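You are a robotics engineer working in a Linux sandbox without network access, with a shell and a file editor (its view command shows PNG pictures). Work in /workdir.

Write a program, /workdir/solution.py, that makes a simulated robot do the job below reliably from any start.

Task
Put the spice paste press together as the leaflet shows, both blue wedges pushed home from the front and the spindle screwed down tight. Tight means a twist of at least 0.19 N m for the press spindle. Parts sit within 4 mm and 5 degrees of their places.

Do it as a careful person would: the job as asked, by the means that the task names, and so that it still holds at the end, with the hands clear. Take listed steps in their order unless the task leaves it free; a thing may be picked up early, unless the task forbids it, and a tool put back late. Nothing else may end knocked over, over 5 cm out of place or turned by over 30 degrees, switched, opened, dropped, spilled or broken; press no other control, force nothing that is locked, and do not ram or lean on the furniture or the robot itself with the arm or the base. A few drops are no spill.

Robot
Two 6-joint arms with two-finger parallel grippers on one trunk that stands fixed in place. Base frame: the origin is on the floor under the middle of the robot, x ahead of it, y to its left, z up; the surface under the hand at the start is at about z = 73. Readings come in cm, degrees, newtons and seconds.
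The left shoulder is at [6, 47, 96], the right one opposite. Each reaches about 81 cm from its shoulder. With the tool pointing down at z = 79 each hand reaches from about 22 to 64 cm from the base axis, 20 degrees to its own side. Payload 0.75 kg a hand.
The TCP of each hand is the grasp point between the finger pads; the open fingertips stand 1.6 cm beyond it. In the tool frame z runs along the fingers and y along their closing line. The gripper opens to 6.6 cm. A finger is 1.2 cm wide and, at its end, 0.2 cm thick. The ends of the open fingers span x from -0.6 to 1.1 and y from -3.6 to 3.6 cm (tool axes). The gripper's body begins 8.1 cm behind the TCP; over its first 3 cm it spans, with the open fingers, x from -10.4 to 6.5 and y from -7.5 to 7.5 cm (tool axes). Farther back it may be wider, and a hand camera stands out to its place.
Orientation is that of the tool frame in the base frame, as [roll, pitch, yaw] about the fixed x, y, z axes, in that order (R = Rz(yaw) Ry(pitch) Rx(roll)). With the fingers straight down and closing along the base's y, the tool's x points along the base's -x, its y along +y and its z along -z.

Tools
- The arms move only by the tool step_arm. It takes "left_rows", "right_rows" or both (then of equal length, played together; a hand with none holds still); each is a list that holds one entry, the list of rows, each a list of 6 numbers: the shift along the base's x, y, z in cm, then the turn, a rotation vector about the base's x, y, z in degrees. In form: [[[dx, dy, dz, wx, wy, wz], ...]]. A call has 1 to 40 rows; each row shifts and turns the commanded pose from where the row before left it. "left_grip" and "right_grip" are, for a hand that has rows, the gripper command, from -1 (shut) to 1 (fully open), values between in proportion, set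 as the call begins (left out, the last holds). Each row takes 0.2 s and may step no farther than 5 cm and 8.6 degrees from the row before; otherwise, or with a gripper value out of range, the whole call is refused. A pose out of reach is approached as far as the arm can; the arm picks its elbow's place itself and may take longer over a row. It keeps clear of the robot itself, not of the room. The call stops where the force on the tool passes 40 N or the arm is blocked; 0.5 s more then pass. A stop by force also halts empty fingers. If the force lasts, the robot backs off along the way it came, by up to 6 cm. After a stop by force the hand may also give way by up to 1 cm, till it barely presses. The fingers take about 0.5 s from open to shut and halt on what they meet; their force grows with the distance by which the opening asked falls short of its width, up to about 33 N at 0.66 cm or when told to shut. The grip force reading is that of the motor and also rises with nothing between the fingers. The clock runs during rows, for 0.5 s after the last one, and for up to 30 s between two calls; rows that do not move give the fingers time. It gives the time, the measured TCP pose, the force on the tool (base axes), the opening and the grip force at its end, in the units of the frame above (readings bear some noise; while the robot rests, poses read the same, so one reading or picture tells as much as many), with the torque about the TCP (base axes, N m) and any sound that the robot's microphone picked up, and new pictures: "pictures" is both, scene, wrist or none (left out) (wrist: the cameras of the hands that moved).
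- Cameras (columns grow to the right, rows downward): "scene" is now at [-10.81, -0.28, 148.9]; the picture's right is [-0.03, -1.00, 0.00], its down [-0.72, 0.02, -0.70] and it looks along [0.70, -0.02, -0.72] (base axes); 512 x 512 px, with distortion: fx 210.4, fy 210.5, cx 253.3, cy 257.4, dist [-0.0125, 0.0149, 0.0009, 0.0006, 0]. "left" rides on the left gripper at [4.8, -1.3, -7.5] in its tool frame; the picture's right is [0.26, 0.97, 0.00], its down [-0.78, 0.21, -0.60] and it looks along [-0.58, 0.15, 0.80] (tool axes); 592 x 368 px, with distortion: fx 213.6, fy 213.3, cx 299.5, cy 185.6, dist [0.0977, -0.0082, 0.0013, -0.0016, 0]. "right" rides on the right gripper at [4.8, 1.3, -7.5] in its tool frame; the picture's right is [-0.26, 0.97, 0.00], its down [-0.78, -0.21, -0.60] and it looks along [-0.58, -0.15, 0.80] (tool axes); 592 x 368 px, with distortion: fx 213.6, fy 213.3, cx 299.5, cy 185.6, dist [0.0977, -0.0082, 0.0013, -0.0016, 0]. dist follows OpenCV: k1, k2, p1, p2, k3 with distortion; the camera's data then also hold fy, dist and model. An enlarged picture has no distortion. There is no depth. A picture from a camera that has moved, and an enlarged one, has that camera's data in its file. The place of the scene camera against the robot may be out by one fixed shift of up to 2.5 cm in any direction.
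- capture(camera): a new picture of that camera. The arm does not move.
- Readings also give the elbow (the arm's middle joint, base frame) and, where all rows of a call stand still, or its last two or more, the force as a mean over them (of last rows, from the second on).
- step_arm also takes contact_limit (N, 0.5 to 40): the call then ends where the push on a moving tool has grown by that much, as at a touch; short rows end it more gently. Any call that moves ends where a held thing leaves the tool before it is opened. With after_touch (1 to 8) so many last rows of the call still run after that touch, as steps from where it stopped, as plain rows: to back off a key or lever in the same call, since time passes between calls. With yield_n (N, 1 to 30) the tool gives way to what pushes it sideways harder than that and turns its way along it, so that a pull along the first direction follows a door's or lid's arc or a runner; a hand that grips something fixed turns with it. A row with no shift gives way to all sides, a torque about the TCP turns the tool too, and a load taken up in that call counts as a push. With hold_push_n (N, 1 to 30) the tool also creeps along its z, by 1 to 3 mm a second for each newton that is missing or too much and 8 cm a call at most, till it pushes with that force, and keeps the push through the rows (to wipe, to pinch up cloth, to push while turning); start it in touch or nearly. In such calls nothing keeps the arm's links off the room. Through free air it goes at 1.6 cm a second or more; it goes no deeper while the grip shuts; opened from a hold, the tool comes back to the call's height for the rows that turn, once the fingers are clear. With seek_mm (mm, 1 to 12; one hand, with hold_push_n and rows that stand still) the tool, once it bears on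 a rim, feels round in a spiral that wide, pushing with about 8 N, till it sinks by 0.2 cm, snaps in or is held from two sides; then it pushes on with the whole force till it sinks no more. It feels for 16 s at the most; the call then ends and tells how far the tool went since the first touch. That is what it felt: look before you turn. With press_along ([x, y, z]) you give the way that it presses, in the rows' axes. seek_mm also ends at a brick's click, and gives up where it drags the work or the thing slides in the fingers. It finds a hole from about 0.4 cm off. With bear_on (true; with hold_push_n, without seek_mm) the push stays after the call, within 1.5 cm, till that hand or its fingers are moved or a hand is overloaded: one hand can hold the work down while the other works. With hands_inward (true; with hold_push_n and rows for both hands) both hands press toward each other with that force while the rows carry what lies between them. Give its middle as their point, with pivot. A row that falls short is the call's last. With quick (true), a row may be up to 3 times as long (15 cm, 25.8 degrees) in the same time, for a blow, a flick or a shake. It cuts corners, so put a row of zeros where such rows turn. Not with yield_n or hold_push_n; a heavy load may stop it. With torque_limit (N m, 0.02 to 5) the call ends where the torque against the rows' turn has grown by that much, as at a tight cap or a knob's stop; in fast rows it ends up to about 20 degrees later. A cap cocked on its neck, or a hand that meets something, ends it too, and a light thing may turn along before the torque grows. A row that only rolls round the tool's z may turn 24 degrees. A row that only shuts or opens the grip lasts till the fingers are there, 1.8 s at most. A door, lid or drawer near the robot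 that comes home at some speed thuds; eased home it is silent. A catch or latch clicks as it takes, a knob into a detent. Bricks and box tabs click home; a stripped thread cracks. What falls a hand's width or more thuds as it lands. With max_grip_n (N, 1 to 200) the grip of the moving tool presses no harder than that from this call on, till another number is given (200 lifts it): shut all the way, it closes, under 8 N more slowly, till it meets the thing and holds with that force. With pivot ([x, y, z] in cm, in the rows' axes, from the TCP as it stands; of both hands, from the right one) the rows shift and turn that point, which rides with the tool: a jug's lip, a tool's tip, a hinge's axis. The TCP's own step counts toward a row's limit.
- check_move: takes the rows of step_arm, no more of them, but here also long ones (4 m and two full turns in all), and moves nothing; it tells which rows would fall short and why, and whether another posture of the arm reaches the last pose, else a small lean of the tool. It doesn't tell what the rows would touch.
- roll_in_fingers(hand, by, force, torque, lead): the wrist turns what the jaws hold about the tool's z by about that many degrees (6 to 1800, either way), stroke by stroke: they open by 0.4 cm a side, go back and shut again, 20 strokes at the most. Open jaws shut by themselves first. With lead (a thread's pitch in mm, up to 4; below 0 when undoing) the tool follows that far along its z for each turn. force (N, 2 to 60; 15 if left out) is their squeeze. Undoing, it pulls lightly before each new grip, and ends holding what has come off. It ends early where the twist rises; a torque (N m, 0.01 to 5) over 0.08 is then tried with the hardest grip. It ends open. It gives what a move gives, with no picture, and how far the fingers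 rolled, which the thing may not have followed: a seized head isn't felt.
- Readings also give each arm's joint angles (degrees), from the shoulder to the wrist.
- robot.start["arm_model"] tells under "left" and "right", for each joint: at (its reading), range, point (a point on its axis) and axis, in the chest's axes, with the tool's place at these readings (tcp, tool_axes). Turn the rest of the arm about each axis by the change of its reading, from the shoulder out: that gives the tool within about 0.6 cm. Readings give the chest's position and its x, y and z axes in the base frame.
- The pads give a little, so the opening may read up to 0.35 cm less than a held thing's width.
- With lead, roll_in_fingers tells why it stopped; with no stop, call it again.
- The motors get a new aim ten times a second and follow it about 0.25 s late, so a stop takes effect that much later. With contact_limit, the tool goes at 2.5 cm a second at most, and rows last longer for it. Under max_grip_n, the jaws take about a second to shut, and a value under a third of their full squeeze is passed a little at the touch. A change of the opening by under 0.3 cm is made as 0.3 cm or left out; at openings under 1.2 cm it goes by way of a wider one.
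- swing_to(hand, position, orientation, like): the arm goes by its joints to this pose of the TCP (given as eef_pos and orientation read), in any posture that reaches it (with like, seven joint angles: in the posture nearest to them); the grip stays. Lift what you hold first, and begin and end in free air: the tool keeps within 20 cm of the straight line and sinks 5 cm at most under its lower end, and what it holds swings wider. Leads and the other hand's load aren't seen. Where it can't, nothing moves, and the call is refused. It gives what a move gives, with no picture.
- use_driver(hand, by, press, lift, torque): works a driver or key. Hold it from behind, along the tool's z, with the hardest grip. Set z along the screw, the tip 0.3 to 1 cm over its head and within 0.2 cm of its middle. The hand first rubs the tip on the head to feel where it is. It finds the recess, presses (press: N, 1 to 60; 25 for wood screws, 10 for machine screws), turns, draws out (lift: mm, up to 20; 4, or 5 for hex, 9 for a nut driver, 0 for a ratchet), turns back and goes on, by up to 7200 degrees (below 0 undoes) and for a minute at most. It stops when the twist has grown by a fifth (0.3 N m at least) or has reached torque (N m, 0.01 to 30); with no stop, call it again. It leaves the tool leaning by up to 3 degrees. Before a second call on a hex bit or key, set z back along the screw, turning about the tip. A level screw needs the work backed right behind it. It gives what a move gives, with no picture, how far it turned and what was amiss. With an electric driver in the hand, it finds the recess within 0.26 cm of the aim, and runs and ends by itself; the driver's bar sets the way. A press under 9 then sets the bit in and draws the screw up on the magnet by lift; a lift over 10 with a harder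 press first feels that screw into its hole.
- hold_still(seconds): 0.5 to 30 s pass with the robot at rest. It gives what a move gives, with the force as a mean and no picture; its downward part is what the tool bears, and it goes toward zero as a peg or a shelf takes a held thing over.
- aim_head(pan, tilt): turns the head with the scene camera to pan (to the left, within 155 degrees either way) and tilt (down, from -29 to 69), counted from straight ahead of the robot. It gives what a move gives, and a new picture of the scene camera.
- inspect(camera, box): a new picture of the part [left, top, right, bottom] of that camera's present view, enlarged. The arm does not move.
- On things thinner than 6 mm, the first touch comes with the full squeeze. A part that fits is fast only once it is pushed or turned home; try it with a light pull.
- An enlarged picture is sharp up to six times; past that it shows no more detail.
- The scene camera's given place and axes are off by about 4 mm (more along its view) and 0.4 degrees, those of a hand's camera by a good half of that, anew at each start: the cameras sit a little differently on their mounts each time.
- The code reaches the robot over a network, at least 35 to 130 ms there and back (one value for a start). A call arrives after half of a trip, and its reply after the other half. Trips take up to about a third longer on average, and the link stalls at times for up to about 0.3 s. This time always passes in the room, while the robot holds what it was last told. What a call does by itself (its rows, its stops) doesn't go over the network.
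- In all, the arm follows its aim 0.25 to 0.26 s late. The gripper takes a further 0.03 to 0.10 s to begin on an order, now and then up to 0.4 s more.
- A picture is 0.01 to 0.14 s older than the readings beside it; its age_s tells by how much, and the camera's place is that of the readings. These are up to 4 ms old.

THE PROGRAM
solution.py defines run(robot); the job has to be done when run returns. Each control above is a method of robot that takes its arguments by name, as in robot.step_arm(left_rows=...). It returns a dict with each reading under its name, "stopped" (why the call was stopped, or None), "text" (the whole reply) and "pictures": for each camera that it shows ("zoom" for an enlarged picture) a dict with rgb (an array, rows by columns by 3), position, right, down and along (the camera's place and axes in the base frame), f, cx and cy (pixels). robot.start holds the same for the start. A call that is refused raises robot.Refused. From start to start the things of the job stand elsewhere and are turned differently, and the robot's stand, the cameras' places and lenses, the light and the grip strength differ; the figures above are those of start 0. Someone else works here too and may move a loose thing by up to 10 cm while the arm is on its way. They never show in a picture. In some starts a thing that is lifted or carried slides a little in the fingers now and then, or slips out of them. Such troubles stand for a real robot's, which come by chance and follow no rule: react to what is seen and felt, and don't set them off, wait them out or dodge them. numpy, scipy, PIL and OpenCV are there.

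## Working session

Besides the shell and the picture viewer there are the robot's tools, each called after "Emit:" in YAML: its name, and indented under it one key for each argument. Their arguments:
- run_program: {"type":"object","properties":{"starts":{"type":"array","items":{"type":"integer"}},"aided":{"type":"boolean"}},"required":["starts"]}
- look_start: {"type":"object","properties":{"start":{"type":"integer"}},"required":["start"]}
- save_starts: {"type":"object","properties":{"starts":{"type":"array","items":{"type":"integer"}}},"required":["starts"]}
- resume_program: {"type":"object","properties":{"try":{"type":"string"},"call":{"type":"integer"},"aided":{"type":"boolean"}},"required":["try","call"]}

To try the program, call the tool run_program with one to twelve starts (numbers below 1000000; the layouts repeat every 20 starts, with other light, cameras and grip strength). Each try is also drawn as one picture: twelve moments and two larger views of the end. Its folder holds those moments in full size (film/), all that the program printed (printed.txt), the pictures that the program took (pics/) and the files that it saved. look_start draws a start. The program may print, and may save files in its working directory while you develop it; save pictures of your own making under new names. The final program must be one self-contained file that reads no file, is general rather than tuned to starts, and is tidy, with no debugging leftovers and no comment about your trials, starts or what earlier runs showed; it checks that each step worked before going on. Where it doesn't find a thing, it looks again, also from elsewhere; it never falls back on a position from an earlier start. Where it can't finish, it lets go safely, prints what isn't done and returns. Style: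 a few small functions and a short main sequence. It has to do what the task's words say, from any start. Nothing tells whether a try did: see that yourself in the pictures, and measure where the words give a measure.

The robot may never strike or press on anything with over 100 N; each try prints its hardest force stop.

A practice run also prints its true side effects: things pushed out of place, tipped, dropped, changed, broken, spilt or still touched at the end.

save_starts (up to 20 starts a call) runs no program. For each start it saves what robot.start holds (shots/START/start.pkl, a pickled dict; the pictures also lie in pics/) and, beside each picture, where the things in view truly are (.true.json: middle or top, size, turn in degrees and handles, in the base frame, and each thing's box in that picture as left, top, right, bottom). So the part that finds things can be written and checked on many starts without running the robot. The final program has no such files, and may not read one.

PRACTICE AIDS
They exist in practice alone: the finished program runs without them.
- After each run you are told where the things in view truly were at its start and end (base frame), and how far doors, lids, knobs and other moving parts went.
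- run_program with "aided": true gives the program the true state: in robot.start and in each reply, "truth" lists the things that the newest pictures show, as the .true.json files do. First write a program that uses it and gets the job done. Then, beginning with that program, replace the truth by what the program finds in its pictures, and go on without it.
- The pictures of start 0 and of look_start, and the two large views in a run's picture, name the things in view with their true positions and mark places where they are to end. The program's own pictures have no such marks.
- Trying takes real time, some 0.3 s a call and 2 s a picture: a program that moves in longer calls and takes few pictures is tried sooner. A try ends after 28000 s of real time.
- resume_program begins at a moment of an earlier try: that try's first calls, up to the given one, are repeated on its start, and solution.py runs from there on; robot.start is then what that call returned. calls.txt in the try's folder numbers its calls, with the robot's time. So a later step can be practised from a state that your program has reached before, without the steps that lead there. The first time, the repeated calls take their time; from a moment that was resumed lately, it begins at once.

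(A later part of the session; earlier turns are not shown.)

```bash
cd /workdir; cat src/c_see.py src/d_arm.py
```

```text
# ---------------------------------------------------------------- pictures and edge fitting

# Logarithms of red to green, blue to green and brightness, each against the table top's.
COLOURS = {"oak": [(0.37, -0.2, -0.1)], "pine": [(0.3, -0.19, 0.1)], "mahogany": [(0.48, -0.12, -0.73)],
           "black": [(0.2, 0.05, -1.1)], "red": [(0.89, -0.17, -0.77)], "blue": [(-0.14, 0.51, -0.28)],
           "steel": [(0.24, -0.01, -0.25), (0.31, -0.12, -0.3), (0.14, 0.11, 0.15)]}
GOOD = 0.47                                             # the agreement of a right fit is above this


def camera_pose(data):
    T = at(*data["position"])
    T[:3, :3] = Rotation.from_matrix(np.c_[data["right"], data["down"], data["along"]]).as_matrix()
    return T


def stitched(tiles):
    """One picture out of several enlargements from the same camera pose."""
    f = min(t["f"] for t in tiles)
    centres = np.array([(t["cx"], t["cy"]) for t in tiles]) * [[f / t["f"]] for t in tiles]
    sizes = np.array([t["rgb"].shape[1::-1] for t in tiles]) * [[f / t["f"]] for t in tiles]
    centre = centres.max(0)
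    size = (centre - centres + sizes).max(0).astype(int)
    rgb = np.zeros((size[1], size[0], 3), np.uint8)
    for t, own in zip(tiles, centres):
        cv2.warpAffine(t["rgb"], np.c_[np.eye(2) * f / t["f"], centre - own], size.tolist(), rgb,
                       borderMode=cv2.BORDER_TRANSPARENT)
    return {**tiles[0], "rgb": rgb, "f": f, "cx": centre[0], "cy": centre[1]}


def edge_strength(slope, brightness):
    return np.clip((slope / (brightness + 40) - 0.04) / 0.16, 0, 1)


def widened(image, reach):
    disc = cv2.getStructuringElement(cv2.MORPH_ELLIPSE, (2 * reach + 1,) * 2)
    return cv2.GaussianBlur(cv2.dilate(image, disc), (0, 0), 0.5 * reach)


class Picture:
    """A picture and the camera (a Body) that took it."""

    def __init__(self, data, camera):
        self.camera = camera
        self.rgb = cv2.GaussianBlur(data["rgb"].astype(np.float32), (0, 0), 0.7)
        self.focus = np.array([data["f"], data.get("fy", data["f"])])
        self.centre = np.array([data["cx"], data["cy"]])
        self.dist = data.get("dist", np.zeros(5))
        self.extent = np.array(self.rgb.shape[1::-1])

    def pixels(self, points):
        """Pixels of points that are given in the camera's frame."""
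        xy = points[..., :2] / np.maximum(points[..., 2:], 0.5)
        if np.any(self.dist):
            k1, k2, p1, p2, _ = self.dist
            x, y, r2 = xy[..., 0], xy[..., 1], np.minimum((xy ** 2).sum(-1), 4)
            radial = 1 + k1 * r2 + k2 * r2 ** 2
            xy = np.stack([x * radial + 2 * p1 * x * y + p2 * (r2 + 2 * x * x),
                           y * radial + 2 * p2 * x * y + p1 * (r2 + 2 * y * y)], -1)
        return xy * self.focus + self.centre

    def project(self, points):
        return self.pixels(apply(inv(self.camera.world), points))

    def shows(self, uv, border=3):
        return ((uv > border) & (uv < self.extent - 1 - border)).all(-1)

    def colours(self, uv):
        flat = uv.reshape(len(uv), -1, 2).astype(np.float32)
        found = cv2.remap(self.rgb, flat, None, cv2.INTER_LINEAR, borderMode=cv2.BORDER_REPLICATE)
        return found.reshape(*uv.shape[:-1], 3)

    def sample(self, image, uv, *layer):
        u, v = np.moveaxis(np.clip(uv + 0.5, 0, self.extent - 1).astype(np.int32), -1, 0)
        return image[(*layer, v, u)]

    def colour_map(self, name, table_colour):
        """How well each pixel fits the named colour, from 0 to 1."""
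        r, g, b = np.moveaxis(np.log((self.rgb + 12) / (np.float32(table_colour) + 12)), 2, 0)
        tints = np.stack([r - g, b - g, (r + g + b) / 3], -1)
        gap = np.min([norm((tints - tint) / (0.09, 0.08, 0.45)) for tint in COLOURS[name]], 0)
        fits = np.exp(-0.5 * gap ** 2).astype(np.float32)
        return cv2.GaussianBlur(cv2.morphologyEx(fits, cv2.MORPH_OPEN, np.ones((4, 4))), (0, 0), 2)

    def edge_maps(self, reach, known=()):
        """For each of six directions, how clear an edge across it lies within reach of each pixel.
        The known edges are left out."""
        gx, gy = (cv2.Sobel(self.rgb, -1, *order, scale=0.25) for order in ((1, 0), (0, 1)))
        slopes = np.float32([norm(np.cos(a) * gx + np.sin(a) * gy) for a in np.arange(6) * np.pi / 6])
        steepest = slopes.max(0) + 1e-6
        strength = edge_strength(steepest, self.rgb.mean(2))
        for uv in (uv for edges in known for uv in edges.uv):
            cv2.circle(strength, np.round(uv).astype(int).tolist(), 3, 0, -1)
        maps = np.array([widened(strength * (slope / steepest) ** 6, reach) for slope in slopes])
        return maps - 0.6 * maps.mean(0)

    def rate(self, maps, uv, normals, colour=None, outline=None):
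        """How well each row of edge points lies on the edge maps, with the colour inside its outline
        and not outside. Rare directions count more."""
        direction = np.round(np.arctan2(normals[:, 1], normals[:, 0]) * 6 / np.pi).astype(int) % 6
        weight = np.bincount(direction)[direction] ** -0.5
        score = self.sample(maps, uv, direction)
        if colour is not None:
            beside = np.float32(6 * normals)
            score = 0.6 * score + outline * (self.sample(colour, uv - beside) - 0.7 * self.sample(colour, uv + beside))
        return (score * self.shows(uv)) @ weight / weight.sum()


class Edges:
    """The edge points of a body that a picture should show, and the edges found beside them."""

    def __init__(self, picture, body, others=(), spacing=4.0, border=3):
        self.picture, self.body = picture, body
        shape, to_camera = body.shape, inv(picture.camera.world) @ body.world
        eye = inv(to_camera)[:3, 3]
        view = unit(eye - shape.points)
        facing = np.stack([(view * shape.n1).sum(1), (view * shape.n2).sum(1)])
        outline = (facing.prod(0) < 0) & ~shape.hollow
        sharp = ((shape.n1 * shape.n2).sum(1) < 0.85) & (shape.radius < 0.13)
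        crease = sharp & np.where(shape.hollow, facing.max(0) > 0.1, facing.min(0) > 0.05)
        seen = apply(to_camera, shape.points)
        index = np.flatnonzero((outline | crease) & (seen[:, 2] > 3) & picture.shows(picture.pixels(seen), border))
        probes = apply(body.world, shape.points[index] + 0.05 * view[index])
        for other in {body, *others} - {picture.camera.parent} if len(index) else ():
            back = inv(other.world)
            margin = -0.02 if other is body else other.margin
            shown = ~other.shape.hides(apply(back, picture.camera.world[:3, 3]), apply(back, probes), margin)
            index, probes = index[shown], probes[shown]
        inward = -(shape.n1 + shape.n2)[index]
        out = unit(np.cross(shape.along[index], view[index]))
        out *= np.where((out * inward).sum(1) > 0, -1, 1)[:, None]
        depth = inward / (1 + (shape.n1 * shape.n2).sum(1))[index, None]
        rounding = np.where(outline[index, None], depth + out, 0) * shape.radius[index, None]
        points = shape.points[index] + rounding
        uv, ahead, outside = (picture.pixels(apply(to_camera, points + d))
                              for d in (0, 0.01 * shape.along[index], 0.01 * out))
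        normal = unit(ahead - uv) @ [[0, 1], [-1, 0]]
        normal *= np.sign((normal * (outside - uv)).sum(1))[:, None]
        keep = np.unique(np.c_[uv // spacing, shape.source[index, :3]], axis=0, return_index=True)[1]
        keep = keep[norm(ahead - uv)[keep] > 0.002 * picture.focus[0] / seen[index[keep], 2]]
        self.index, self.points, self.uv, self.normal = index[keep], points[keep], uv[keep], normal[keep]
        self.bounds = outline[self.index] & (shape.colour[self.index] == shape.solids[0].colour)

    def search(self, width):
        """Finds the colour edges along each point's normal, with their strengths."""
        s = np.arange(-int(width) - 3, int(width) + 4.0)
        tangent = self.normal @ [[0, 1], [-1, 0]]
        line = self.uv[:, None] + s[:, None] * self.normal[:, None]
        profile = sum(self.picture.colours(line + k * tangent[:, None]) for k in (-2, -1, 0, 1, 2)) / 5
        slope = norm(profile[:, 2:] - profile[:, :-2])
        before, here, after = slope[:, :-2], slope[:, 1:-1], slope[:, 2:]
        peak = (here > before) & (here >= after) & self.picture.shows(line[:, 2:-2], 1)
        self.offsets = s[2:-2] + np.where(peak, 0.5 * (after - before) / (2 * here - before - after + 1e-6), 0)
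        self.strength = peak * edge_strength(here, profile[:, 2:-2].mean(2))

    def misses(self, blur):
        """How far the found edges lie from the points now, in pixels, and how much each counts."""
        uv = self.picture.project(apply(self.body.world, self.points))
        gap = self.offsets - ((uv - self.uv) * self.normal).sum(1)[:, None]
        weight = self.strength * np.exp(-0.5 * (gap / blur) ** 2)
        total = weight.sum(1) + 1e-9
        return (weight * gap).sum(1) / total, total / (total + 0.15)

    def slopes(self, frames):
        """How the points move along their normals for each cm and degree of each frame's own twist."""
        world = apply(self.body.world, self.points)
        uv = self.picture.project(world)
        grad = np.stack([((self.picture.project(world + 0.01 * axis) - uv) * self.normal).sum(1) / 0.01
                         for axis in np.eye(3)], 1)
        columns = np.zeros((len(world), len(frames), 6))
        for k, frame in enumerate(frames):
            sign = self.body.rides_on(frame) - self.picture.camera.rides_on(frame)
            if sign:
                own = sign * grad @ frame.world[:3, :3]
                columns[:, k] = np.c_[own, np.radians(np.cross(apply(inv(frame.world), world), own))]
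        return columns.reshape(len(world), -1)


def fit(pictures, bodies, free, others=(), blurs=(4.0, 2.0, 1.2, 0.8), expected=None):
    """Moves the free frames, each within its covariance about its expected pose, until the bodies'
    edges lie on those in the pictures. Gives the edges and the covariances that remain."""
    expected = {frame: frame.local for frame in free} | (expected or {})
    prior = block_diag(*(np.linalg.inv(cov) for cov in free.values()))
    for blur in blurs:
        found = [Edges(p, b, [*bodies, *others]) for p in pictures for b in bodies]
        found = [e for e in found if len(e.points)]
        for e in found:
            e.search(3 * blur)
            e.jacobian = e.slopes(free)
        for _ in range(5):
            A = prior
            b = -prior @ np.concatenate([twist(inv(expected[frame]) @ frame.local) for frame in free])
            for e in found:
                miss, weight = e.misses(blur)
                weighted = e.jacobian.T * weight / (1.5 * blur) ** 2
                A, b = A + weighted @ e.jacobian, b + weighted @ miss
            for frame, change in zip(free, np.linalg.solve(A, b).reshape(-1, 6)):
                frame.local = frame.local @ pose(change[:3], change[3:])
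    cov = np.linalg.inv(A)
    return found, {frame: cov[6 * k:6 * k + 6, 6 * k:6 * k + 6] for k, frame in enumerate(free)}


def agreement(found, bodies=None):
    """The share of the bodies' edge points that lie on an edge in the pictures; few points count less."""
    weights = [e.misses(0.8)[1] for e in found if bodies is None or e.body in bodies]
    return sum(w.sum() for w in weights) / (sum(map(len, weights)) + 6)


def plausible(found, bodies=None):
    """Whether the pictures agree with the bodies' poses, as far as they show enough to tell."""
    count = sum(len(e.points) for e in found if bodies is None or e.body in bodies)
    return agreement(found, bodies) + 14 / (count + 1) > GOOD


def likely_twists(picture, bodies, others, frame, cov, count):
    """Searches the frame's covariance for the twists that lay the bodies best on the picture's edges."""
    found = [Edges(picture, b, [*bodies, *others], spacing=7) for b in bodies]
    points = np.vstack([apply(inv(frame.world) @ e.body.world, e.points) for e in found])
    if len(points) < 10:
        return np.zeros((1, 6))
    few = slice(None, None, len(points) // 200 + 1)
    points, normals = points[few], np.vstack([e.normal for e in found])[few]
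    sign = -1 if picture.camera.rides_on(frame) else 1
    random, twists = np.random.default_rng(0), np.zeros((1, 6))
    for scale, reach in ((1.3, 9), (0.3, 4)):
        twists = np.vstack([twists, np.resize(twists, (3000, 6)) + scale * random.multivariate_normal(np.zeros(6), cov, 3000)])
        moved = points + sign * (twists[:, None, :3] + np.cross(np.radians(twists[:, None, 3:]), points))
        score = picture.rate(picture.edge_maps(reach), picture.project(apply(frame.world, moved)), normals)
        twists = twists[np.argsort(0.003 * (twists @ np.linalg.inv(cov) * twists).sum(1) - score)[:40]]
    return distinct(twists, lambda a, b: norm(a[:3] - b[:3]) + 0.2 * norm(a[3:] - b[3:]) > 0.8, count)


def best_fit(pictures, bodies, others, frame, cov, guesses=3):
    """Moves one frame, from wherever in its covariance it may be, to where the bodies fit best.
    Gives the edges."""
    expected, results = frame.local, []
    for change in likely_twists(pictures[0], bodies, others, frame, cov, guesses) if guesses else [np.zeros(6)]:
        frame.local = expected @ pose(change[:3], change[3:])
        found, _ = fit(pictures, bodies, {frame: cov}, others, (3, 1.5, 0.9), {frame: expected})
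        results.append((agreement(found), frame.local, found))
    _, frame.local, found = max(results, key=lambda r: r[0])
    return found


def likely_poses(clues, shape, attitudes, places, count):
    """The poses, out of the attitudes at the places, that lay the shape best on the clues:
    pictures, each with its edge maps and its colour map."""
    def rate(attitude, near, picture, maps, colour):
        e = Edges(picture, Body("trial", shape, at(*near.mean(0)) @ attitude), border=-np.inf)
        if len(e.points) < 10:
            return np.zeros(len(near))
        few, to_camera = slice(None, None, len(e.points) // 70 + 1), inv(picture.camera.world)
        seen = np.float32(apply(to_camera @ attitude, e.points[few])) + np.float32(near @ to_camera[:3, :3].T)[:, None]
        return picture.rate(maps, picture.pixels(seen), e.normal[few], colour, e.bounds[few])

    rated, tiles = [], np.unique((places[:, :2] - places[:, :2].min(0)) // 36, axis=0, return_inverse=True)[1].ravel()
    for tile, attitude in itertools.product(set(tiles), attitudes):
        near = places[tiles == tile]
        score = sum(rate(attitude, near, *clue) for clue in clues)
        rated += [(score[i], near[i], attitude) for i in np.argsort(-score)[:10]]
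    poses = [at(*place) @ attitude for _, place, attitude in sorted(rated, key=lambda r: -r[0])[:2000]]
    return distinct(poses, lambda A, B: norm(apply(A, shape.corners) - apply(B, shape.corners)).max() > 1.1, count)


def distinct(ranked, differ, count):
    chosen = []
    for item in ranked:
        if len(chosen) < count and all(differ(item, other) for other in chosen):
            chosen.append(item)
    return chosen


# ---------------------------------------------------------------- the arms

LINKS = ((0, 0, 0), (0, 0, 0), (5.955, 0, 30), (0, 0, 30), (0, 0, 0), (0, 0, 0))
AXES = np.array([Z, Y, Y, Z, Y, Z])
TOOL = 19.97                                            # from the wrist's centre to the TCP
LIMITS = np.array([(-170, -100, 24, -165, 12, -170), (170, 68, 170, 165, 122, 170)])
FRICTION = np.array([0.12, 1.25, 0.3, 0.12, 0.13, 0.1])  # how far each joint trails its command, in degrees
OPEN = 6.6
# What may be wrong in an arm's readings: each joint's zero, its sag under load, the arm's place against
# the scene camera, the camera's place on the hand, and a rest that holds only nearby.
ERRORS = np.r_[[1.3] * 6, [1.2] * 6, [1.3] * 3, [0.1] * 3, 0.25, 0.25, 0.25, 0.6, 0.6, 0.6]
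# What else keeps an arm from its command: an offset of the commanded pose, and each joint's sag.
OFFSET = np.r_[[0.5] * 3, [0.7] * 3, np.zeros(6)]
SAG = np.r_[np.zeros(6), 0.3, 1, 1, 0.7, 1, 0.5]


def senses(path):
    """Which way each joint turns along the path; zero where it is not worth a move."""
    way = path[-1] - path[0]
    return np.sign(way) * (abs(way) > np.maximum(0.15 * FRICTION, 0.05))


class Arm:
    """An arm's kinematics, its command, and what its camera has taught about its readings."""

    def __init__(self, side, start):
        self.side, self.held = side, None
        self.shoulder = np.add(start["chest position"], start["arm_model"][side]["point"][1])
        self.hand = Body(side + " hand", hand_shape(-1.3 if side == "left" else 1.3), margin=0.6)
        self.fingers = [Body("finger", finger_shape(s), parent=self.hand, margin=0.08) for s in (1, -1)]
        self.forearm = Body("forearm", Shape([box(3, 3, (-2, 32))], pitch=5), margin=1.0)
        self.grasp = Body("grasp", parent=self.hand)
        self.errors, self.cov = np.zeros(len(ERRORS)), np.diag(ERRORS ** 2)
        self.read(start)
        self.camera = Body("camera", local=inv(self.reported) @ camera_pose(start["pictures"][side]), parent=self.hand)
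        self.command, self.learnt_at = self.reported, self.joints
        self.trail, self.trail_cov = np.zeros(12), np.diag((OFFSET + SAG) ** 2)

    def read(self, reading):
        self.reported = at(*reading[self.side + "_eef_pos"])
        self.reported[:3, :3] = Rotation.from_euler("xyz", reading[self.side + "_orientation"], degrees=True).as_matrix()
        self.joints, self.width = self.inverse(self.reported), reading[self.side + "_width"]
        self.torque = -self.reported[:3, 2] @ reading[self.side + "_wrist_torque"]
        self.hand.local = self.reported @ self.correction(self.joints)
        self.forearm.local = self.hand.local @ inv(self.reported) @ self.links(self.joints)[2]
        for finger, sign in zip(self.fingers, (1, -1)):
            finger.local = at(y=sign * self.width / 2)

    def links(self, joints):
        """The frames of the six joints and of the tool."""
        frames = [at(*self.shoulder)]
        for link, axis, angle in zip(LINKS, AXES, joints):
            frames.append(frames[-1] @ pose(link, axis * angle))
        return np.array(frames[1:] + [frames[-1] @ at(z=TOOL)])

    def inverse(self, T):
        wrist = T[:3, 3] - TOOL * T[:3, 2] - self.shoulder
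        upper, fore, crook = norm(LINKS[2]), LINKS[3][2], np.arctan2(LINKS[2][0], LINKS[2][2])
        elbow = np.arccos(np.clip((wrist @ wrist - upper ** 2 - fore ** 2) / (2 * upper * fore), -1, 1))
        lean = np.arctan2(norm(wrist[:2]), wrist[2]) - np.arctan2(fore * np.sin(elbow), upper + fore * np.cos(elbow))
        arm = np.degrees([np.arctan2(wrist[1], wrist[0]), lean - crook, elbow + crook])
        R = (rot(z=arm[0]) @ rot(y=arm[1] + arm[2])).T @ T
        return np.r_[arm, np.degrees(np.arctan2([R[1, 2], norm(R[:2, 2]), R[2, 1]], [R[0, 2], R[2, 2], -R[2, 0]]))]

    def jacobian(self, joints):
        """How a degree of each joint moves the tool, in the base's axes."""
        frames = self.links(joints)
        axes = np.einsum("nij,nj->ni", frames[:6, :3, :3], AXES)
        return np.c_[np.radians(np.cross(axes, frames[6, :3, 3] - frames[:6, :3, 3])), axes].T

    def effects(self, joints):
        """How each of the errors moves the tool, in the tool's own axes."""
        J, R = self.jacobian(joints), self.links(joints)[6, :3, :3]
        turns = np.r_[R.T @ J[:3], R.T @ J[3:]]
        levers = (np.cross(J[3:].T, 10 * R[:, 2])[:, 2] - np.degrees(J[2])) / (40, 40, 30, 10, 10, 10)
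        return np.c_[turns, turns * levers, np.r_[R.T, np.zeros((3, 3))], np.eye(6, 3), np.eye(6)]

    def correction(self, joints):
        error = self.effects(joints) @ self.errors
        return pose(error[:3], error[3:])

    def pose_at(self, joints):
        return self.links(joints)[6] @ self.correction(joints)

    def joints_for(self, T):
        """The joints' readings that truly put the tool at T."""
        joints = self.inverse(T)
        for _ in range(2):
            joints = self.inverse(T @ inv(self.correction(joints)))
        return joints

    def slack(self, T):
        """How many degrees the joints stay within their limits with the tool at T."""
        for solve in (self.inverse, self.joints_for):
            joints = solve(T)
            slack = min((joints - LIMITS[0]).min(), (LIMITS[1] - joints).min())
            if slack < -12:
                break
        return slack

    def doubt(self):
        """The covariance of the hand's pose, grown with the way it has come since the last look."""
        kept = np.exp(-0.02 - norm(self.joints - self.learnt_at) / 60)
        scale = np.r_[np.ones(len(ERRORS) - 6), np.full(6, kept)]
        self.errors, self.learnt_at = self.errors * scale, self.joints
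        self.cov = self.cov * np.outer(scale, scale) + np.diag((1 - scale ** 2) * ERRORS ** 2)
        self.hand.local = self.reported @ self.correction(self.joints)
        H = self.effects(self.joints)
        return H @ self.cov @ H.T

    def learn(self, cov):
        """Takes over the hand's pose as a picture has shown it, with its covariance."""
        H = self.effects(self.joints)
        before = H @ self.cov @ H.T
        gain = self.cov @ H.T @ np.linalg.inv(before)
        self.errors = self.errors + gain @ (twist(inv(self.reported) @ self.hand.local) - H @ self.errors)
        self.cov = self.cov - gain @ (before - cov) @ gain.T

    def path_to(self, T, straight, count):
        """Joint angles from here to T, along a straight line or as the joints go."""
        if not straight:
            return np.linspace(self.joints, self.joints_for(T), count + 1)
        way = step_between(self.hand.world, T)
        return np.array([self.joints] + [self.joints_for(stepped(self.hand.world, way * (k + 1) / count)) for k in range(count)])

    def poses_to(self, T, straight, count):
        return [self.pose_at(joints) for joints in self.path_to(T, straight, count)]

    def command_for(self, joints):
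        """The command under which the joints come to rest there, but for their friction."""
        return at(*self.trail[:3]) @ self.links(joints + self.trail[6:])[6] @ rot(*self.trail[3:6])

    def rows(self, path, lift):
        """The rows that lead the joints along the path, or so much higher; the first take up their friction."""
        poses = [at(z=lift) @ self.command_for(joints + FRICTION * senses(path)) for joints in path]
        lead_in, count = step_between(self.command, poses[0]), int(distance(self.command, poses[0]) / 0.7) + 1
        poses = [stepped(self.command, lead_in * k / count) for k in range(count)] + poses
        self.command = poses[-1]
        return [step_between(A, B).tolist() for A, B in itertools.pairwise(poses)]

    def learn_trail(self, path):
        """Learns how the arm trails its command from where it has ended after the path, in free air."""
        J, way = self.jacobian(self.joints), norm(path[-1] - path[0])
        H = np.c_[block_diag(np.eye(3), self.reported[:3, :3]), J]
        cov = self.trail_cov + np.diag(OFFSET ** 2 * (0.002 + 0.0001 * way) + SAG ** 2 * (0.0025 + 0.0007 * way))
        noise = spread(*[0.08] * 6) + J @ spread(*FRICTION * np.where(senses(path), 0.15, 0.7)) @ J.T
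        gain = cov @ H.T @ np.linalg.inv(H @ cov @ H.T + noise)
        DEBUG and MISSES.append((self.side, way, step_between(self.reported, self.links(path[-1])[6])))
        self.trail = self.trail + gain @ step_between(self.reported, self.links(path[-1])[6])
        self.trail[6:] = np.clip(self.trail[6:], -3 * SAG[6:], 3 * SAG[6:])
        self.trail_cov = cov - gain @ H @ cov

    def forget_command(self):
        """Takes the command to be what holds the arm where it is, as the robot sets it after a stop."""
        self.trail[:6] = 0
        self.command, self.trail_cov = self.command_for(self.joints), self.trail_cov + np.diag((2 * OFFSET) ** 2)

    def shapes(self, T, width):
        """The gripper's shapes and their poses with the tool at T."""
        return [(self.hand.shape, T)] + [(f.shape, T @ at(y=s * width / 2)) for f, s in zip(self.fingers, (1, -1))]
```

```bash
cd /workdir; cat src/e_cell.py src/f_plan.py
```

```text
# ---------------------------------------------------------------- the robot and what it knows of the table

TABLE = 73.0
BOARD = 0.8
FIELD = (27, 80), (-52, 52)                             # the part of the table that is searched
NUDGED = spread(0.4, 0.4, 0, 0, 0, 3)
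ASKEW = spread(0.25, 0.25, 0.6, 3, 3, 3)
TUMBLED = spread(1, 1, 1, 10, 10, 8)
GRIPPED = spread(0.1, 0.05, 0.1, 0.5, 0.8, 0.5)
PIVOTED = spread(0.1, 0.05, 0.1, 1, 6, 1.5)
SLIPPED = spread(0.4, 0.15, 0.4, 1.5, 5, 2)
STILL = [0] * 6


class Cell:
    def __init__(self, robot):
        self.robot = robot
        self.arms = [Arm(side, robot.start) for side in ("left", "right")]
        self.base, self.parts = press_parts()
        self.boards = [Thing("board", Shape([box(12.5, 15, (0, BOARD), "oak")])) for _ in range(2)]
        self.stands = stands(self.parts)
        self.things = []                                # those whose places are known
        self.table = Body("table", Shape([box(150, 150, (0, TABLE))], pitch=50))
        self.limits = [self.table, Body("robot", Shape([box((-40, 22), 60, (0, 82))], pitch=50))]
        self.head = self.wide = self.table_colour = self.home = None

    def everything(self):
        return [self.base, *self.boards, *self.parts, *self.stands]

    def riders(self, thing):
        """The thing and all that it carries."""
        return [t for t in self.everything() if t.rides_on(thing)]

    def holder(self, thing):
        return next((arm for arm in self.arms if arm.held is thing), None)

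    def read(self, reading):
        for arm in self.arms:
            arm.read(reading)
        return reading

    # -------- moving

    def step(self, rows, **options):
        """Plays the arms' rows, and gives whether they were all in reach. If not, or if the robot stops,
        the commands fall back to the readings."""
        for first in range(0, max(map(len, rows.values())), 40):
            try:
                reading = self.read(self.robot.step_arm(**{arm.side + "_rows": [own[first:first + 40]] for arm, own in rows.items()}, **options))
            except self.robot.Refused as refusal:
                reading = {"stopped": str(refusal)}
            short = reading["stopped"] or "out of reach" in reading["text"]
            for arm in self.arms if short else ():
                arm.forget_command()
            if reading["stopped"]:
                raise Lost(reading["stopped"].split(";")[0])
            if short:
                return False
        return True

    def move(self, goals, straight=True, pace=2.5, touching=False, lift=0.0, **options):
        """Moves hands to their goals together, at so many cm a row. A lift makes them bear some of a load's weight."""
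        longest = max(norm(np.reshape(step_between(A, B), (2, 3))) @ (1, 0.55)
                      for arm, T in goals.items() for A, B in itertools.pairwise(arm.poses_to(T, straight, 10)))
        paths = {arm: arm.path_to(T, straight, int(10 * longest / pace) + 1) for arm, T in goals.items()}
        rows = {arm: arm.rows(path, lift) for arm, path in paths.items()}
        count = max(map(len, rows.values()))
        if self.step({arm: [STILL] * (count - len(own)) + own + [STILL] for arm, own in rows.items()}, **options) and not touching:
            for arm, path in paths.items():
                arm.learn_trail(path)

    def reach(self, goals, within=0.15, tries=4, **options):
        """Moves hands through free air until the readings put them within so many cm of their goals."""
        for _ in range(tries):
            self.move(goals, **options)
            if all(distance(arm.hand.world, T) < within for arm, T in goals.items()):
                break

    def ease(self, arms):
        """Takes all push out of the hands' commands, so that they neither press nor creep."""
        self.move({arm: arm.hand.world for arm in arms}, touching=True)

    def roll(self, arm, angle, pace, **options):
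        """Turns a hand about its own axis, by its last joint alone, at so many degrees a row."""
        count = int(np.ceil(abs(angle) / pace))
        turn = np.r_[0, 0, 0, angle * (arm.command @ rot(*-arm.trail[3:6]))[:3, 2]]
        arm.command = stepped(arm.command, turn)
        self.step({arm: [(turn / count).tolist()] * count + [STILL] * 3}, **options)

    def grip(self, widths):
        orders = {arm.side + "_grip": 2 * min(width, OPEN) / OPEN - 1 for arm, width in widths.items()}
        try:
            self.step({arm: [STILL] for arm in widths}, **orders)
        except Lost:                                    # a stop halts the fingers; the hands have given way by now
            self.step({arm: [STILL] for arm in widths}, **orders)

    def obstacles(self, arm):
        bodies = self.limits + self.things + self.robot_bodies()
        return [body for body in bodies if body is not arm.forearm and not body.rides_on(arm.hand)]

    # -------- looking

    def robot_bodies(self):
        return [body for arm in self.arms for body in (arm.hand, *arm.fingers, arm.forearm)]

    def enlarged(self, points):
        """An enlarged picture from the scene camera that shows all the points."""
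        uv = np.clip(self.wide.project(points), 0, self.wide.extent - 1)
        low, size = uv.min(0), np.ptp(uv, axis=0)
        counts = np.ceil(size / (0.46 * self.wide.focus)).astype(int)
        side = max((size / counts).max() + 3, self.wide.extent[0] / 7)
        tiles = []
        for cell in np.ndindex(*counts):
            corner = np.clip(low + (np.add(cell, 0.5)) * size / counts - side / 2, 0, self.wide.extent - side)
            box = np.r_[corner, corner + side].astype(int).tolist()
            tiles.append(self.robot.inspect(camera="scene", box=box)["pictures"]["zoom"])
        return Picture(stitched(tiles), self.head)

    def close_up(self, point):
        return self.enlarged(point + np.array(corners(8, 14, 6)))

    def overview(self, nearest):
        return self.enlarged([(x, y, z) for x in (nearest, 72) for y in FIELD[1] for z in (TABLE, TABLE + 8)])

    def from_hand(self, arm):
        return Picture(self.robot.capture(camera=arm.side)["pictures"][arm.side], arm.camera)

    def calibrate(self, arm):
        """Finds how the camera sits on the hand by where it shows the open fingers' ends."""
        ends = [Body("end", Shape(finger.shape.solids[:1], 0.15), parent=finger) for finger in arm.fingers]
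        found, _ = fit([self.from_hand(arm)], ends, {arm.camera: spread(0.2, 0.2, 0.3, 0.25, 0.25, 0.25)}, blurs=(8, 5, 3, 2, 1.2, 0.8))
        DEBUG and note("camera", arm.side, twist(arm.camera.local)[:3], round(agreement(found), 2))

    def check_load(self, arm, picture, play):
        """Finds the load anew in the hand's picture if it has moved in the fingers, within the play.
        Gives the covariance that holds for the grasp."""
        others, fits = self.robot_bodies() + self.things, []
        for cov, guesses, handicap in ((GRIPPED, 0, 0), (play, 3, 0.12)):
            arm.grasp.local = np.eye(4)
            fits.append((agreement(best_fit([picture], [arm.held], others, arm.grasp, cov, guesses)) - handicap, arm.grasp.local, cov))
            if fits[0][0] > 0.62:
                break
        quality, arm.grasp.local, cov = max(fits, key=lambda f: f[0])
        DEBUG and cov is play and note("  slipped %.2f %.2f" % (fits[0][0], quality + 0.12), twist(arm.grasp.local))
        return cov

    def look(self, arm, around=None, play=SLIPPED):
        """Corrects the hand's pose, its load's and those of the things in view by a picture from the hand,
        and one from the scene camera if a point on the press is given to look around. Gives the pictures
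        and the edges."""
        pictures = [self.from_hand(arm)] + ([] if around is None else [self.close_up(around)])
        standing = [t for t in self.things if t is not arm.held]
        mounted = [p for p in self.parts if p.parent is p.host]
        cov = arm.doubt()
        free = {arm.hand: cov} | {t: t.doubt for t in standing if not t.parent} | {p: spread(*p.play) for p in mounted}
        free |= {other.grasp: ASKEW for other in self.arms if other.held}
        if arm.held:
            free[arm.grasp] = self.check_load(arm, pictures[0], play)
        before = {frame: frame.local for frame in free}
        expected = before | {arm.grasp: np.eye(4)} | {p: p.seat for p in mounted}
        unsure = norm(np.sqrt(np.diag(cov)) * (1, 1, 0.5, 0.2, 0.2, 0.1)) > 0.25
        for widening in (1, 6) if unsure else (0, 6):
            if widening > 1 and around is not None:
                self.locate(self.base, NUDGED, pictures[1])
                expected[self.base] = self.base.local
            if widening:
                best_fit(pictures[:1], standing, self.robot_bodies() + self.things, arm.hand, widening * cov)
            found, left = fit(pictures, self.things, free, self.robot_bodies(), (2.0, 1.2, 0.8), expected)
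            DEBUG and self.log(arm, pictures, found, before, cov)
            near, far = ([e for e in found if e.picture is p] for p in (pictures[0], pictures[-1]))
            likely = norm(step_between(before[arm.hand], arm.hand.local)[:3]) < 4.5 * np.sqrt(np.trace(cov[:3, :3]) / 3)
            if likely and plausible(near, standing) and (around is None or plausible(far, [self.base])):
                arm.learn(left[arm.hand])
                if arm.held and free[arm.grasp] is play:
                    arm.held.local, arm.grasp.local = arm.grasp.local @ arm.held.local, np.eye(4)
                return pictures, found
            for frame, local in before.items():
                frame.local = local
        arm.cov = np.diag(ERRORS ** 2) * 0.1 + 0.9 * arm.cov
        raise Lost(f"the {arm.side} camera does not show what it should")

    def locate(self, thing, cov, picture=None):
        """Corrects a thing's pose within the covariance by the scene camera. Gives the edges."""
        picture = picture or self.close_up(apply(thing.world, thing.shape.middle))
        return best_fit([picture], self.riders(thing), self.robot_bodies() + self.things, thing, cov)

    def forget(self, thing):
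        """Gives up what is known about a thing's place."""
        thing.put(thing.world)
        self.things = [t for t in self.things if not t.rides_on(thing)]

    def places(self):
        """Points all over the field, each at the height of the board or table under it."""
        places = np.array(list(itertools.product(*(np.arange(*side, 0.8) for side in FIELD), [TABLE])))
        for board in (b for b in self.boards if b in self.things):
            places[board.shape.contains(apply(inv(board.world), places + (0, 0, BOARD / 2))), 2] += BOARD
        return places

    def sightings(self, thing, pictures, places, rests, cov, count):
        """The poses in which the pictures may show a thing with all that it carries, lying about
        in one of the rests at one of the places. Each comes with its score, the best first."""
        known, scene = self.things, pictures[0]
        shape = Shape([Solid(apply(inv(thing.world) @ t.world, s.corners), s.colour, s.radius)
                       for t in self.riders(thing) for s in t.shape.solids])
        colour = scene.colour_map(shape.solids[0].colour, self.table_colour)
        clues = {p: (p, p.edge_maps(5, [Edges(p, t, known, 2) for t in known]), colour if p is scene else None) for p in pictures}
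        to_colour = cv2.distanceTransform(np.uint8(colour < 0.4), cv2.DIST_L2, 3) * 85 / scene.focus[0]
        places = places[scene.sample(to_colour, scene.project(places)) < 2.5 + shape.size / 2]
        for twin in (t for t in known if t.name == thing.name):
            places = places[norm(places[:, :2] - twin.world[:2, 3]) > shape.size / 2]
        attitudes = [rot(z=yaw) @ rest for rest in rests
                     for yaw in np.arange(0, 360 / (len(thing.turns) if rest[2, 2] == 1 else 1), min(15, 70 / shape.size))]
        seen = []
        for T in likely_poses(clues.values(), shape, attitudes, places, count) if len(places) else ():
            middle = Body("middle", local=at(*apply(T, shape.middle)))
            trial = Body(thing.name, shape, inv(middle.local) @ T, middle)
            found, _ = fit(pictures, [trial], {middle: cov}, known, (6, 3, 1.5, 0.8))
            if agreement(found) > 0.4 and clearance([(shape, trial.world)], known) > -0.35 - cov[2, 2] / 4:
                scores = [agreement([e]) + e.picture.rate(clues[e.picture][1], e.uv, e.normal, clues[e.picture][2], e.bounds) for e in found]
                seen.append((sum(scores) / len(pictures), trial.world))
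                DEBUG and CANDS.append((seen[-1][0], trial.world, [(round(s, 2), round(agreement([e]), 2), len(e.uv)) for s, e in zip(scores, found)]))
        return sorted(seen, key=lambda s: -s[0])

    def settle(self, thing, T):
        """Takes a thing to be at T."""
        thing.put(min((T @ rot(z=turn) for turn in thing.turns), key=lambda P: distance(P, thing.world)))
        self.things = self.things + self.riders(thing)

    def find(self, thing, picture, depth=0.03):
        """Searches the picture for a thing that stands upright on the table or on a board."""
        seen = self.sightings(thing, [picture], self.places(), [thing.upright], spread(1, 1, depth, 0, 0, 8), 10)
        DEBUG and note(thing.name[:5], seen and round(seen[0][0], 2), end=" ")
        if not seen or seen[0][0] < 0.92:
            raise Lost(f"the {thing.name} was not found")
        T = seen[0][1]
        self.settle(thing, T if thing in self.parts else at(z=TABLE - T[2, 3]) @ T)

    def survey(self, pan):
        """Finds what stands on the table, and with that the scene camera's height and tilt."""
        data = self.read(self.robot.aim_head(pan=pan, tilt=50))["pictures"]["scene"]
        self.head, self.things = Body("head", local=camera_pose(data)), []
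        self.wide = Picture(data, self.head)
        front = [(x, y, TABLE) for x in range(28, 42, 2) for y in range(-30, 31, 4)]
        self.table_colour = np.median(self.wide.colours(self.wide.project(front)), 0)
        picture, mount = self.overview(40), {self.head: self.head.local}
        for thing in (self.base, *self.boards):
            self.find(thing, picture, depth=1.5)
        free = {self.head: spread(1.5, 1.5, 1.5, 0.4, 0.4, 0.4)} | {t: spread(1, 1, 0, 0, 0, 2) for t in self.things}
        fit([picture], self.things, free, blurs=(12, 8, 4, 2, 1.2, 0.8))
        for part in sorted(self.parts, key=lambda p: (p.shape.solids[0].colour == "steel", -len(p.shape.points))):
            with suppress(Lost):
                self.find(part, picture)
        fit([picture], self.things, free | {p: AT_REST for p in self.parts}, blurs=(2, 1.2, 0.8), expected=mount)
        back = max(apply(b.world, b.shape.corners)[:, 0].max() for b in self.boards) + 3
        self.limits += [Body("towel rail", Shape([box((10.5, 30), (-34, -26), (27, 32))], pitch=1), self.base.world),
                        Body("whatever stands behind the boards", Shape([box((back, 150), 150, (0, 200))], pitch=50))]
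        self.home = self.base.world

    def leave_stand(self, stand):
        """Takes a stand, which was found together with its part, to be fixed square on its board."""
        board = min(self.boards, key=lambda b: norm(b.world[:2, 3] - stand.world[:2, 3]))
        quarters = round((yaw_of(stand.world) - yaw_of(board.world)) / 90)
        stand.put(at(*stand.world[:3, 3]) @ rot(z=yaw_of(board.world) + 90 * quarters), board)

    def review(self):
        """Checks the loose things against a new picture and forgets those that are not surely where they were.
        The base and the boards are searched for at once."""
        picture = self.overview(24)
        for thing in [t for t in self.things if not t.parent]:
            if thing.doubt is ASKEW or not plausible(self.locate(thing, NUDGED, picture), [thing]):
                DEBUG and print("gone:", thing.name)
                self.forget(thing)
        for thing in (self.base, *self.boards):
            if thing not in self.things:
                self.find(thing, picture)


# ---------------------------------------------------------------- choosing grips and routes

FAR, NEAR = 8.0, 3.0                                    # how far from a grip the hand stops to look
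LIFT = 4.5


def grip_cost(cell, arm, thing, G, width, stations, spare, limit):
    """How awkward it is to hold the thing by G at all the stations; infinite where it is beyond the limit."""
    tools = [T @ G for T in stations] + [stations[0] @ G @ at(z=-FAR)]
    leans = [180 - tilt_of(T) for T in tools]
    cost = 0.02 * np.mean(leans) if max(leans) < 72 else np.inf
    slack = np.inf
    for k, T in enumerate(tools):
        own = arm.slack(T) if cost < limit else -1
        slack = min(slack, own)
        if cost + 0.1 * max(0, 14 - slack) >= limit or own < spare * (2 <= k < len(stations)):
            return np.inf
    cost += 0.1 * max(0, 14 - slack)
    riders = cell.riders(thing)
    if clearance(arm.shapes(thing.world @ G, width + 1.2), riders) < 0.05:
        return np.inf
    others = [body for body in cell.limits + cell.things if body not in riders]
    gap = min(clearance(arm.shapes(T, width + 1.2), others) for T in tools)
    gap = min(gap, clearance(arm.shapes(thing.world @ G, width), [body for body in riders if body is not thing]) - 0.35)
    giver = [body for other in cell.arms if other.held is thing for body in (other.hand, *other.fingers)]
    gap = min(gap, *(clearance(arm.shapes(T, width + 2.2), giver) - 0.3 for T in (tools[0], tools[-1])))
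    return cost + 2 * max(0, 1.2 - gap) if gap > 0.15 else np.inf


def choose_grip(cell, thing, holds, arms, ways, spare=0):
    """The easiest arm, grip and way, out of ways that each list the poses the thing has to be held in;
    None where there is none. From the third pose on, the joints have so many degrees to spare."""
    best = np.inf, None
    options = sorted(holds, key=lambda g: -tilt_of(thing.world @ g[0]))
    for (G, width), arm, way in itertools.product(options, arms, ways):
        cost = grip_cost(cell, arm, thing, G, width, way, spare, best[0])
        if cost < best[0]:
            best = cost, (arm, G, width, way)
    DEBUG and best[1] and note("grip", thing.name, arm_text(*best[1]), "cost %.2f" % best[0])
    return best[1]


def easiest(options, T):
    """Out of pairs of an arm and a grip from pose T, the steepest one that is well within reach."""
    def ease_of(arm, G):
        return min(16, *(arm.slack(T @ G @ at(z=-back)) for back in (0, FAR))) + 0.1 * tilt_of(T @ G)

    return max(options, key=lambda option: ease_of(*option))


def free_spots(cell, part):
    """Poses in which the part could stand on the bare table, the nearest first."""
    others = [t for t in cell.things if t is not part]
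    spots = [at(x, y, TABLE) @ rot(z=yaw) for x in (34, 40, 48) for y in (-34, -26, -4, 4, 30, 38) for yaw in (0, 90)]
    spots = [T for T in spots if clearance([(part.shape, T)], others) > 2.5]
    return sorted(spots, key=lambda T: norm(T[:2, 3] - part.world[:2, 3]) + 0.1 * abs(yaw_of(T)))


def raised(arm, T):
    """The pose, and ever higher ones: partly back along the fingers, as much nearer to the shoulder
    as the reach needs, or nearer still."""
    up, inward = Z - 0.5 * T[:3, 2] * (1, 1, 0), unit((arm.shoulder - T[:3, 3]) * (1, 1, 0))
    above = [T]
    for rise in range(4, 25, 4):
        poses = [at(*up * rise + inward * pull) @ T for pull in range(0, rise + 1, 2)]
        above.append(next((P for P in poses if arm.slack(P) > 3), poses[-1]))
    return [P for P in above + [at(*inward * 8) @ P for P in above] if P is T or arm.slack(P) > -4]


def room(cell, arm, T):
    """The gap between the hand, with its load, and everything else, if the tool were at T."""
    shapes = arm.shapes(T, arm.width)
    if arm.held:
        shapes.append((arm.held.shape, T @ inv(arm.hand.world) @ arm.held.world))
    return clearance(shapes, cell.obstacles(arm))


def route(cell, arm, goal):
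    """The lowest way to the goal that keeps clear of everything, as poses to swing through."""
    start = arm.hand.world
    ends = room(cell, arm, start), room(cell, arm, goal)
    above = raised(arm, start), raised(arm, goal)

    def clear(A, B, share):
        path = np.linspace(arm.joints_for(A), arm.joints_for(B), int(distance(A, B) / 2.5) + 2)
        for T in map(arm.pose_at, path[1:]):
            needed = min(2.5, *(min(gap, 1.6) - 0.4 + 0.15 * norm(T[:2, 3] - end[:2, 3]) for gap, end in zip(ends, (start, goal))))
            if room(cell, arm, T) < min(needed, share * needed):
                return False
        return True

    @cache
    def leads_off(end, k, share):
        return clear(above[end][0], above[end][k], share)

    pairs = sorted(np.ndindex(*map(len, above)), key=lambda pair: (max(pair), sum(pair)))
    for share, (up, down) in itertools.product((1, 0.5), pairs):
        if leads_off(0, up, share) and leads_off(1, down, share) and clear(above[0][up], above[1][down], share):
            return [above[0][up], above[1][down], goal][up == 0:3 - (down == 0)]
    raise Lost(f"the {arm.side} hand found no clear way")


def travel(cell, arm, goal):
    for T in route(cell, arm, goal):
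        cell.reach({arm: T}, within=1.0, tries=3, straight=False, pace=3.0 if arm.held else 4.5)
        if distance(arm.hand.world, T) > 3:
            raise Lost(f"the {arm.side} hand did not get where it was sent")


def make_room(cell, working=None):
    """Parks the arms, except the working one, beside the table's front corners."""
    for arm in cell.arms:
        goal = at(24, np.sign(arm.shoulder[1]) * 44, 104) @ rot(y=180)
        if arm is not working and distance(arm.hand.world, goal) > 5:
            travel(cell, arm, goal)
```

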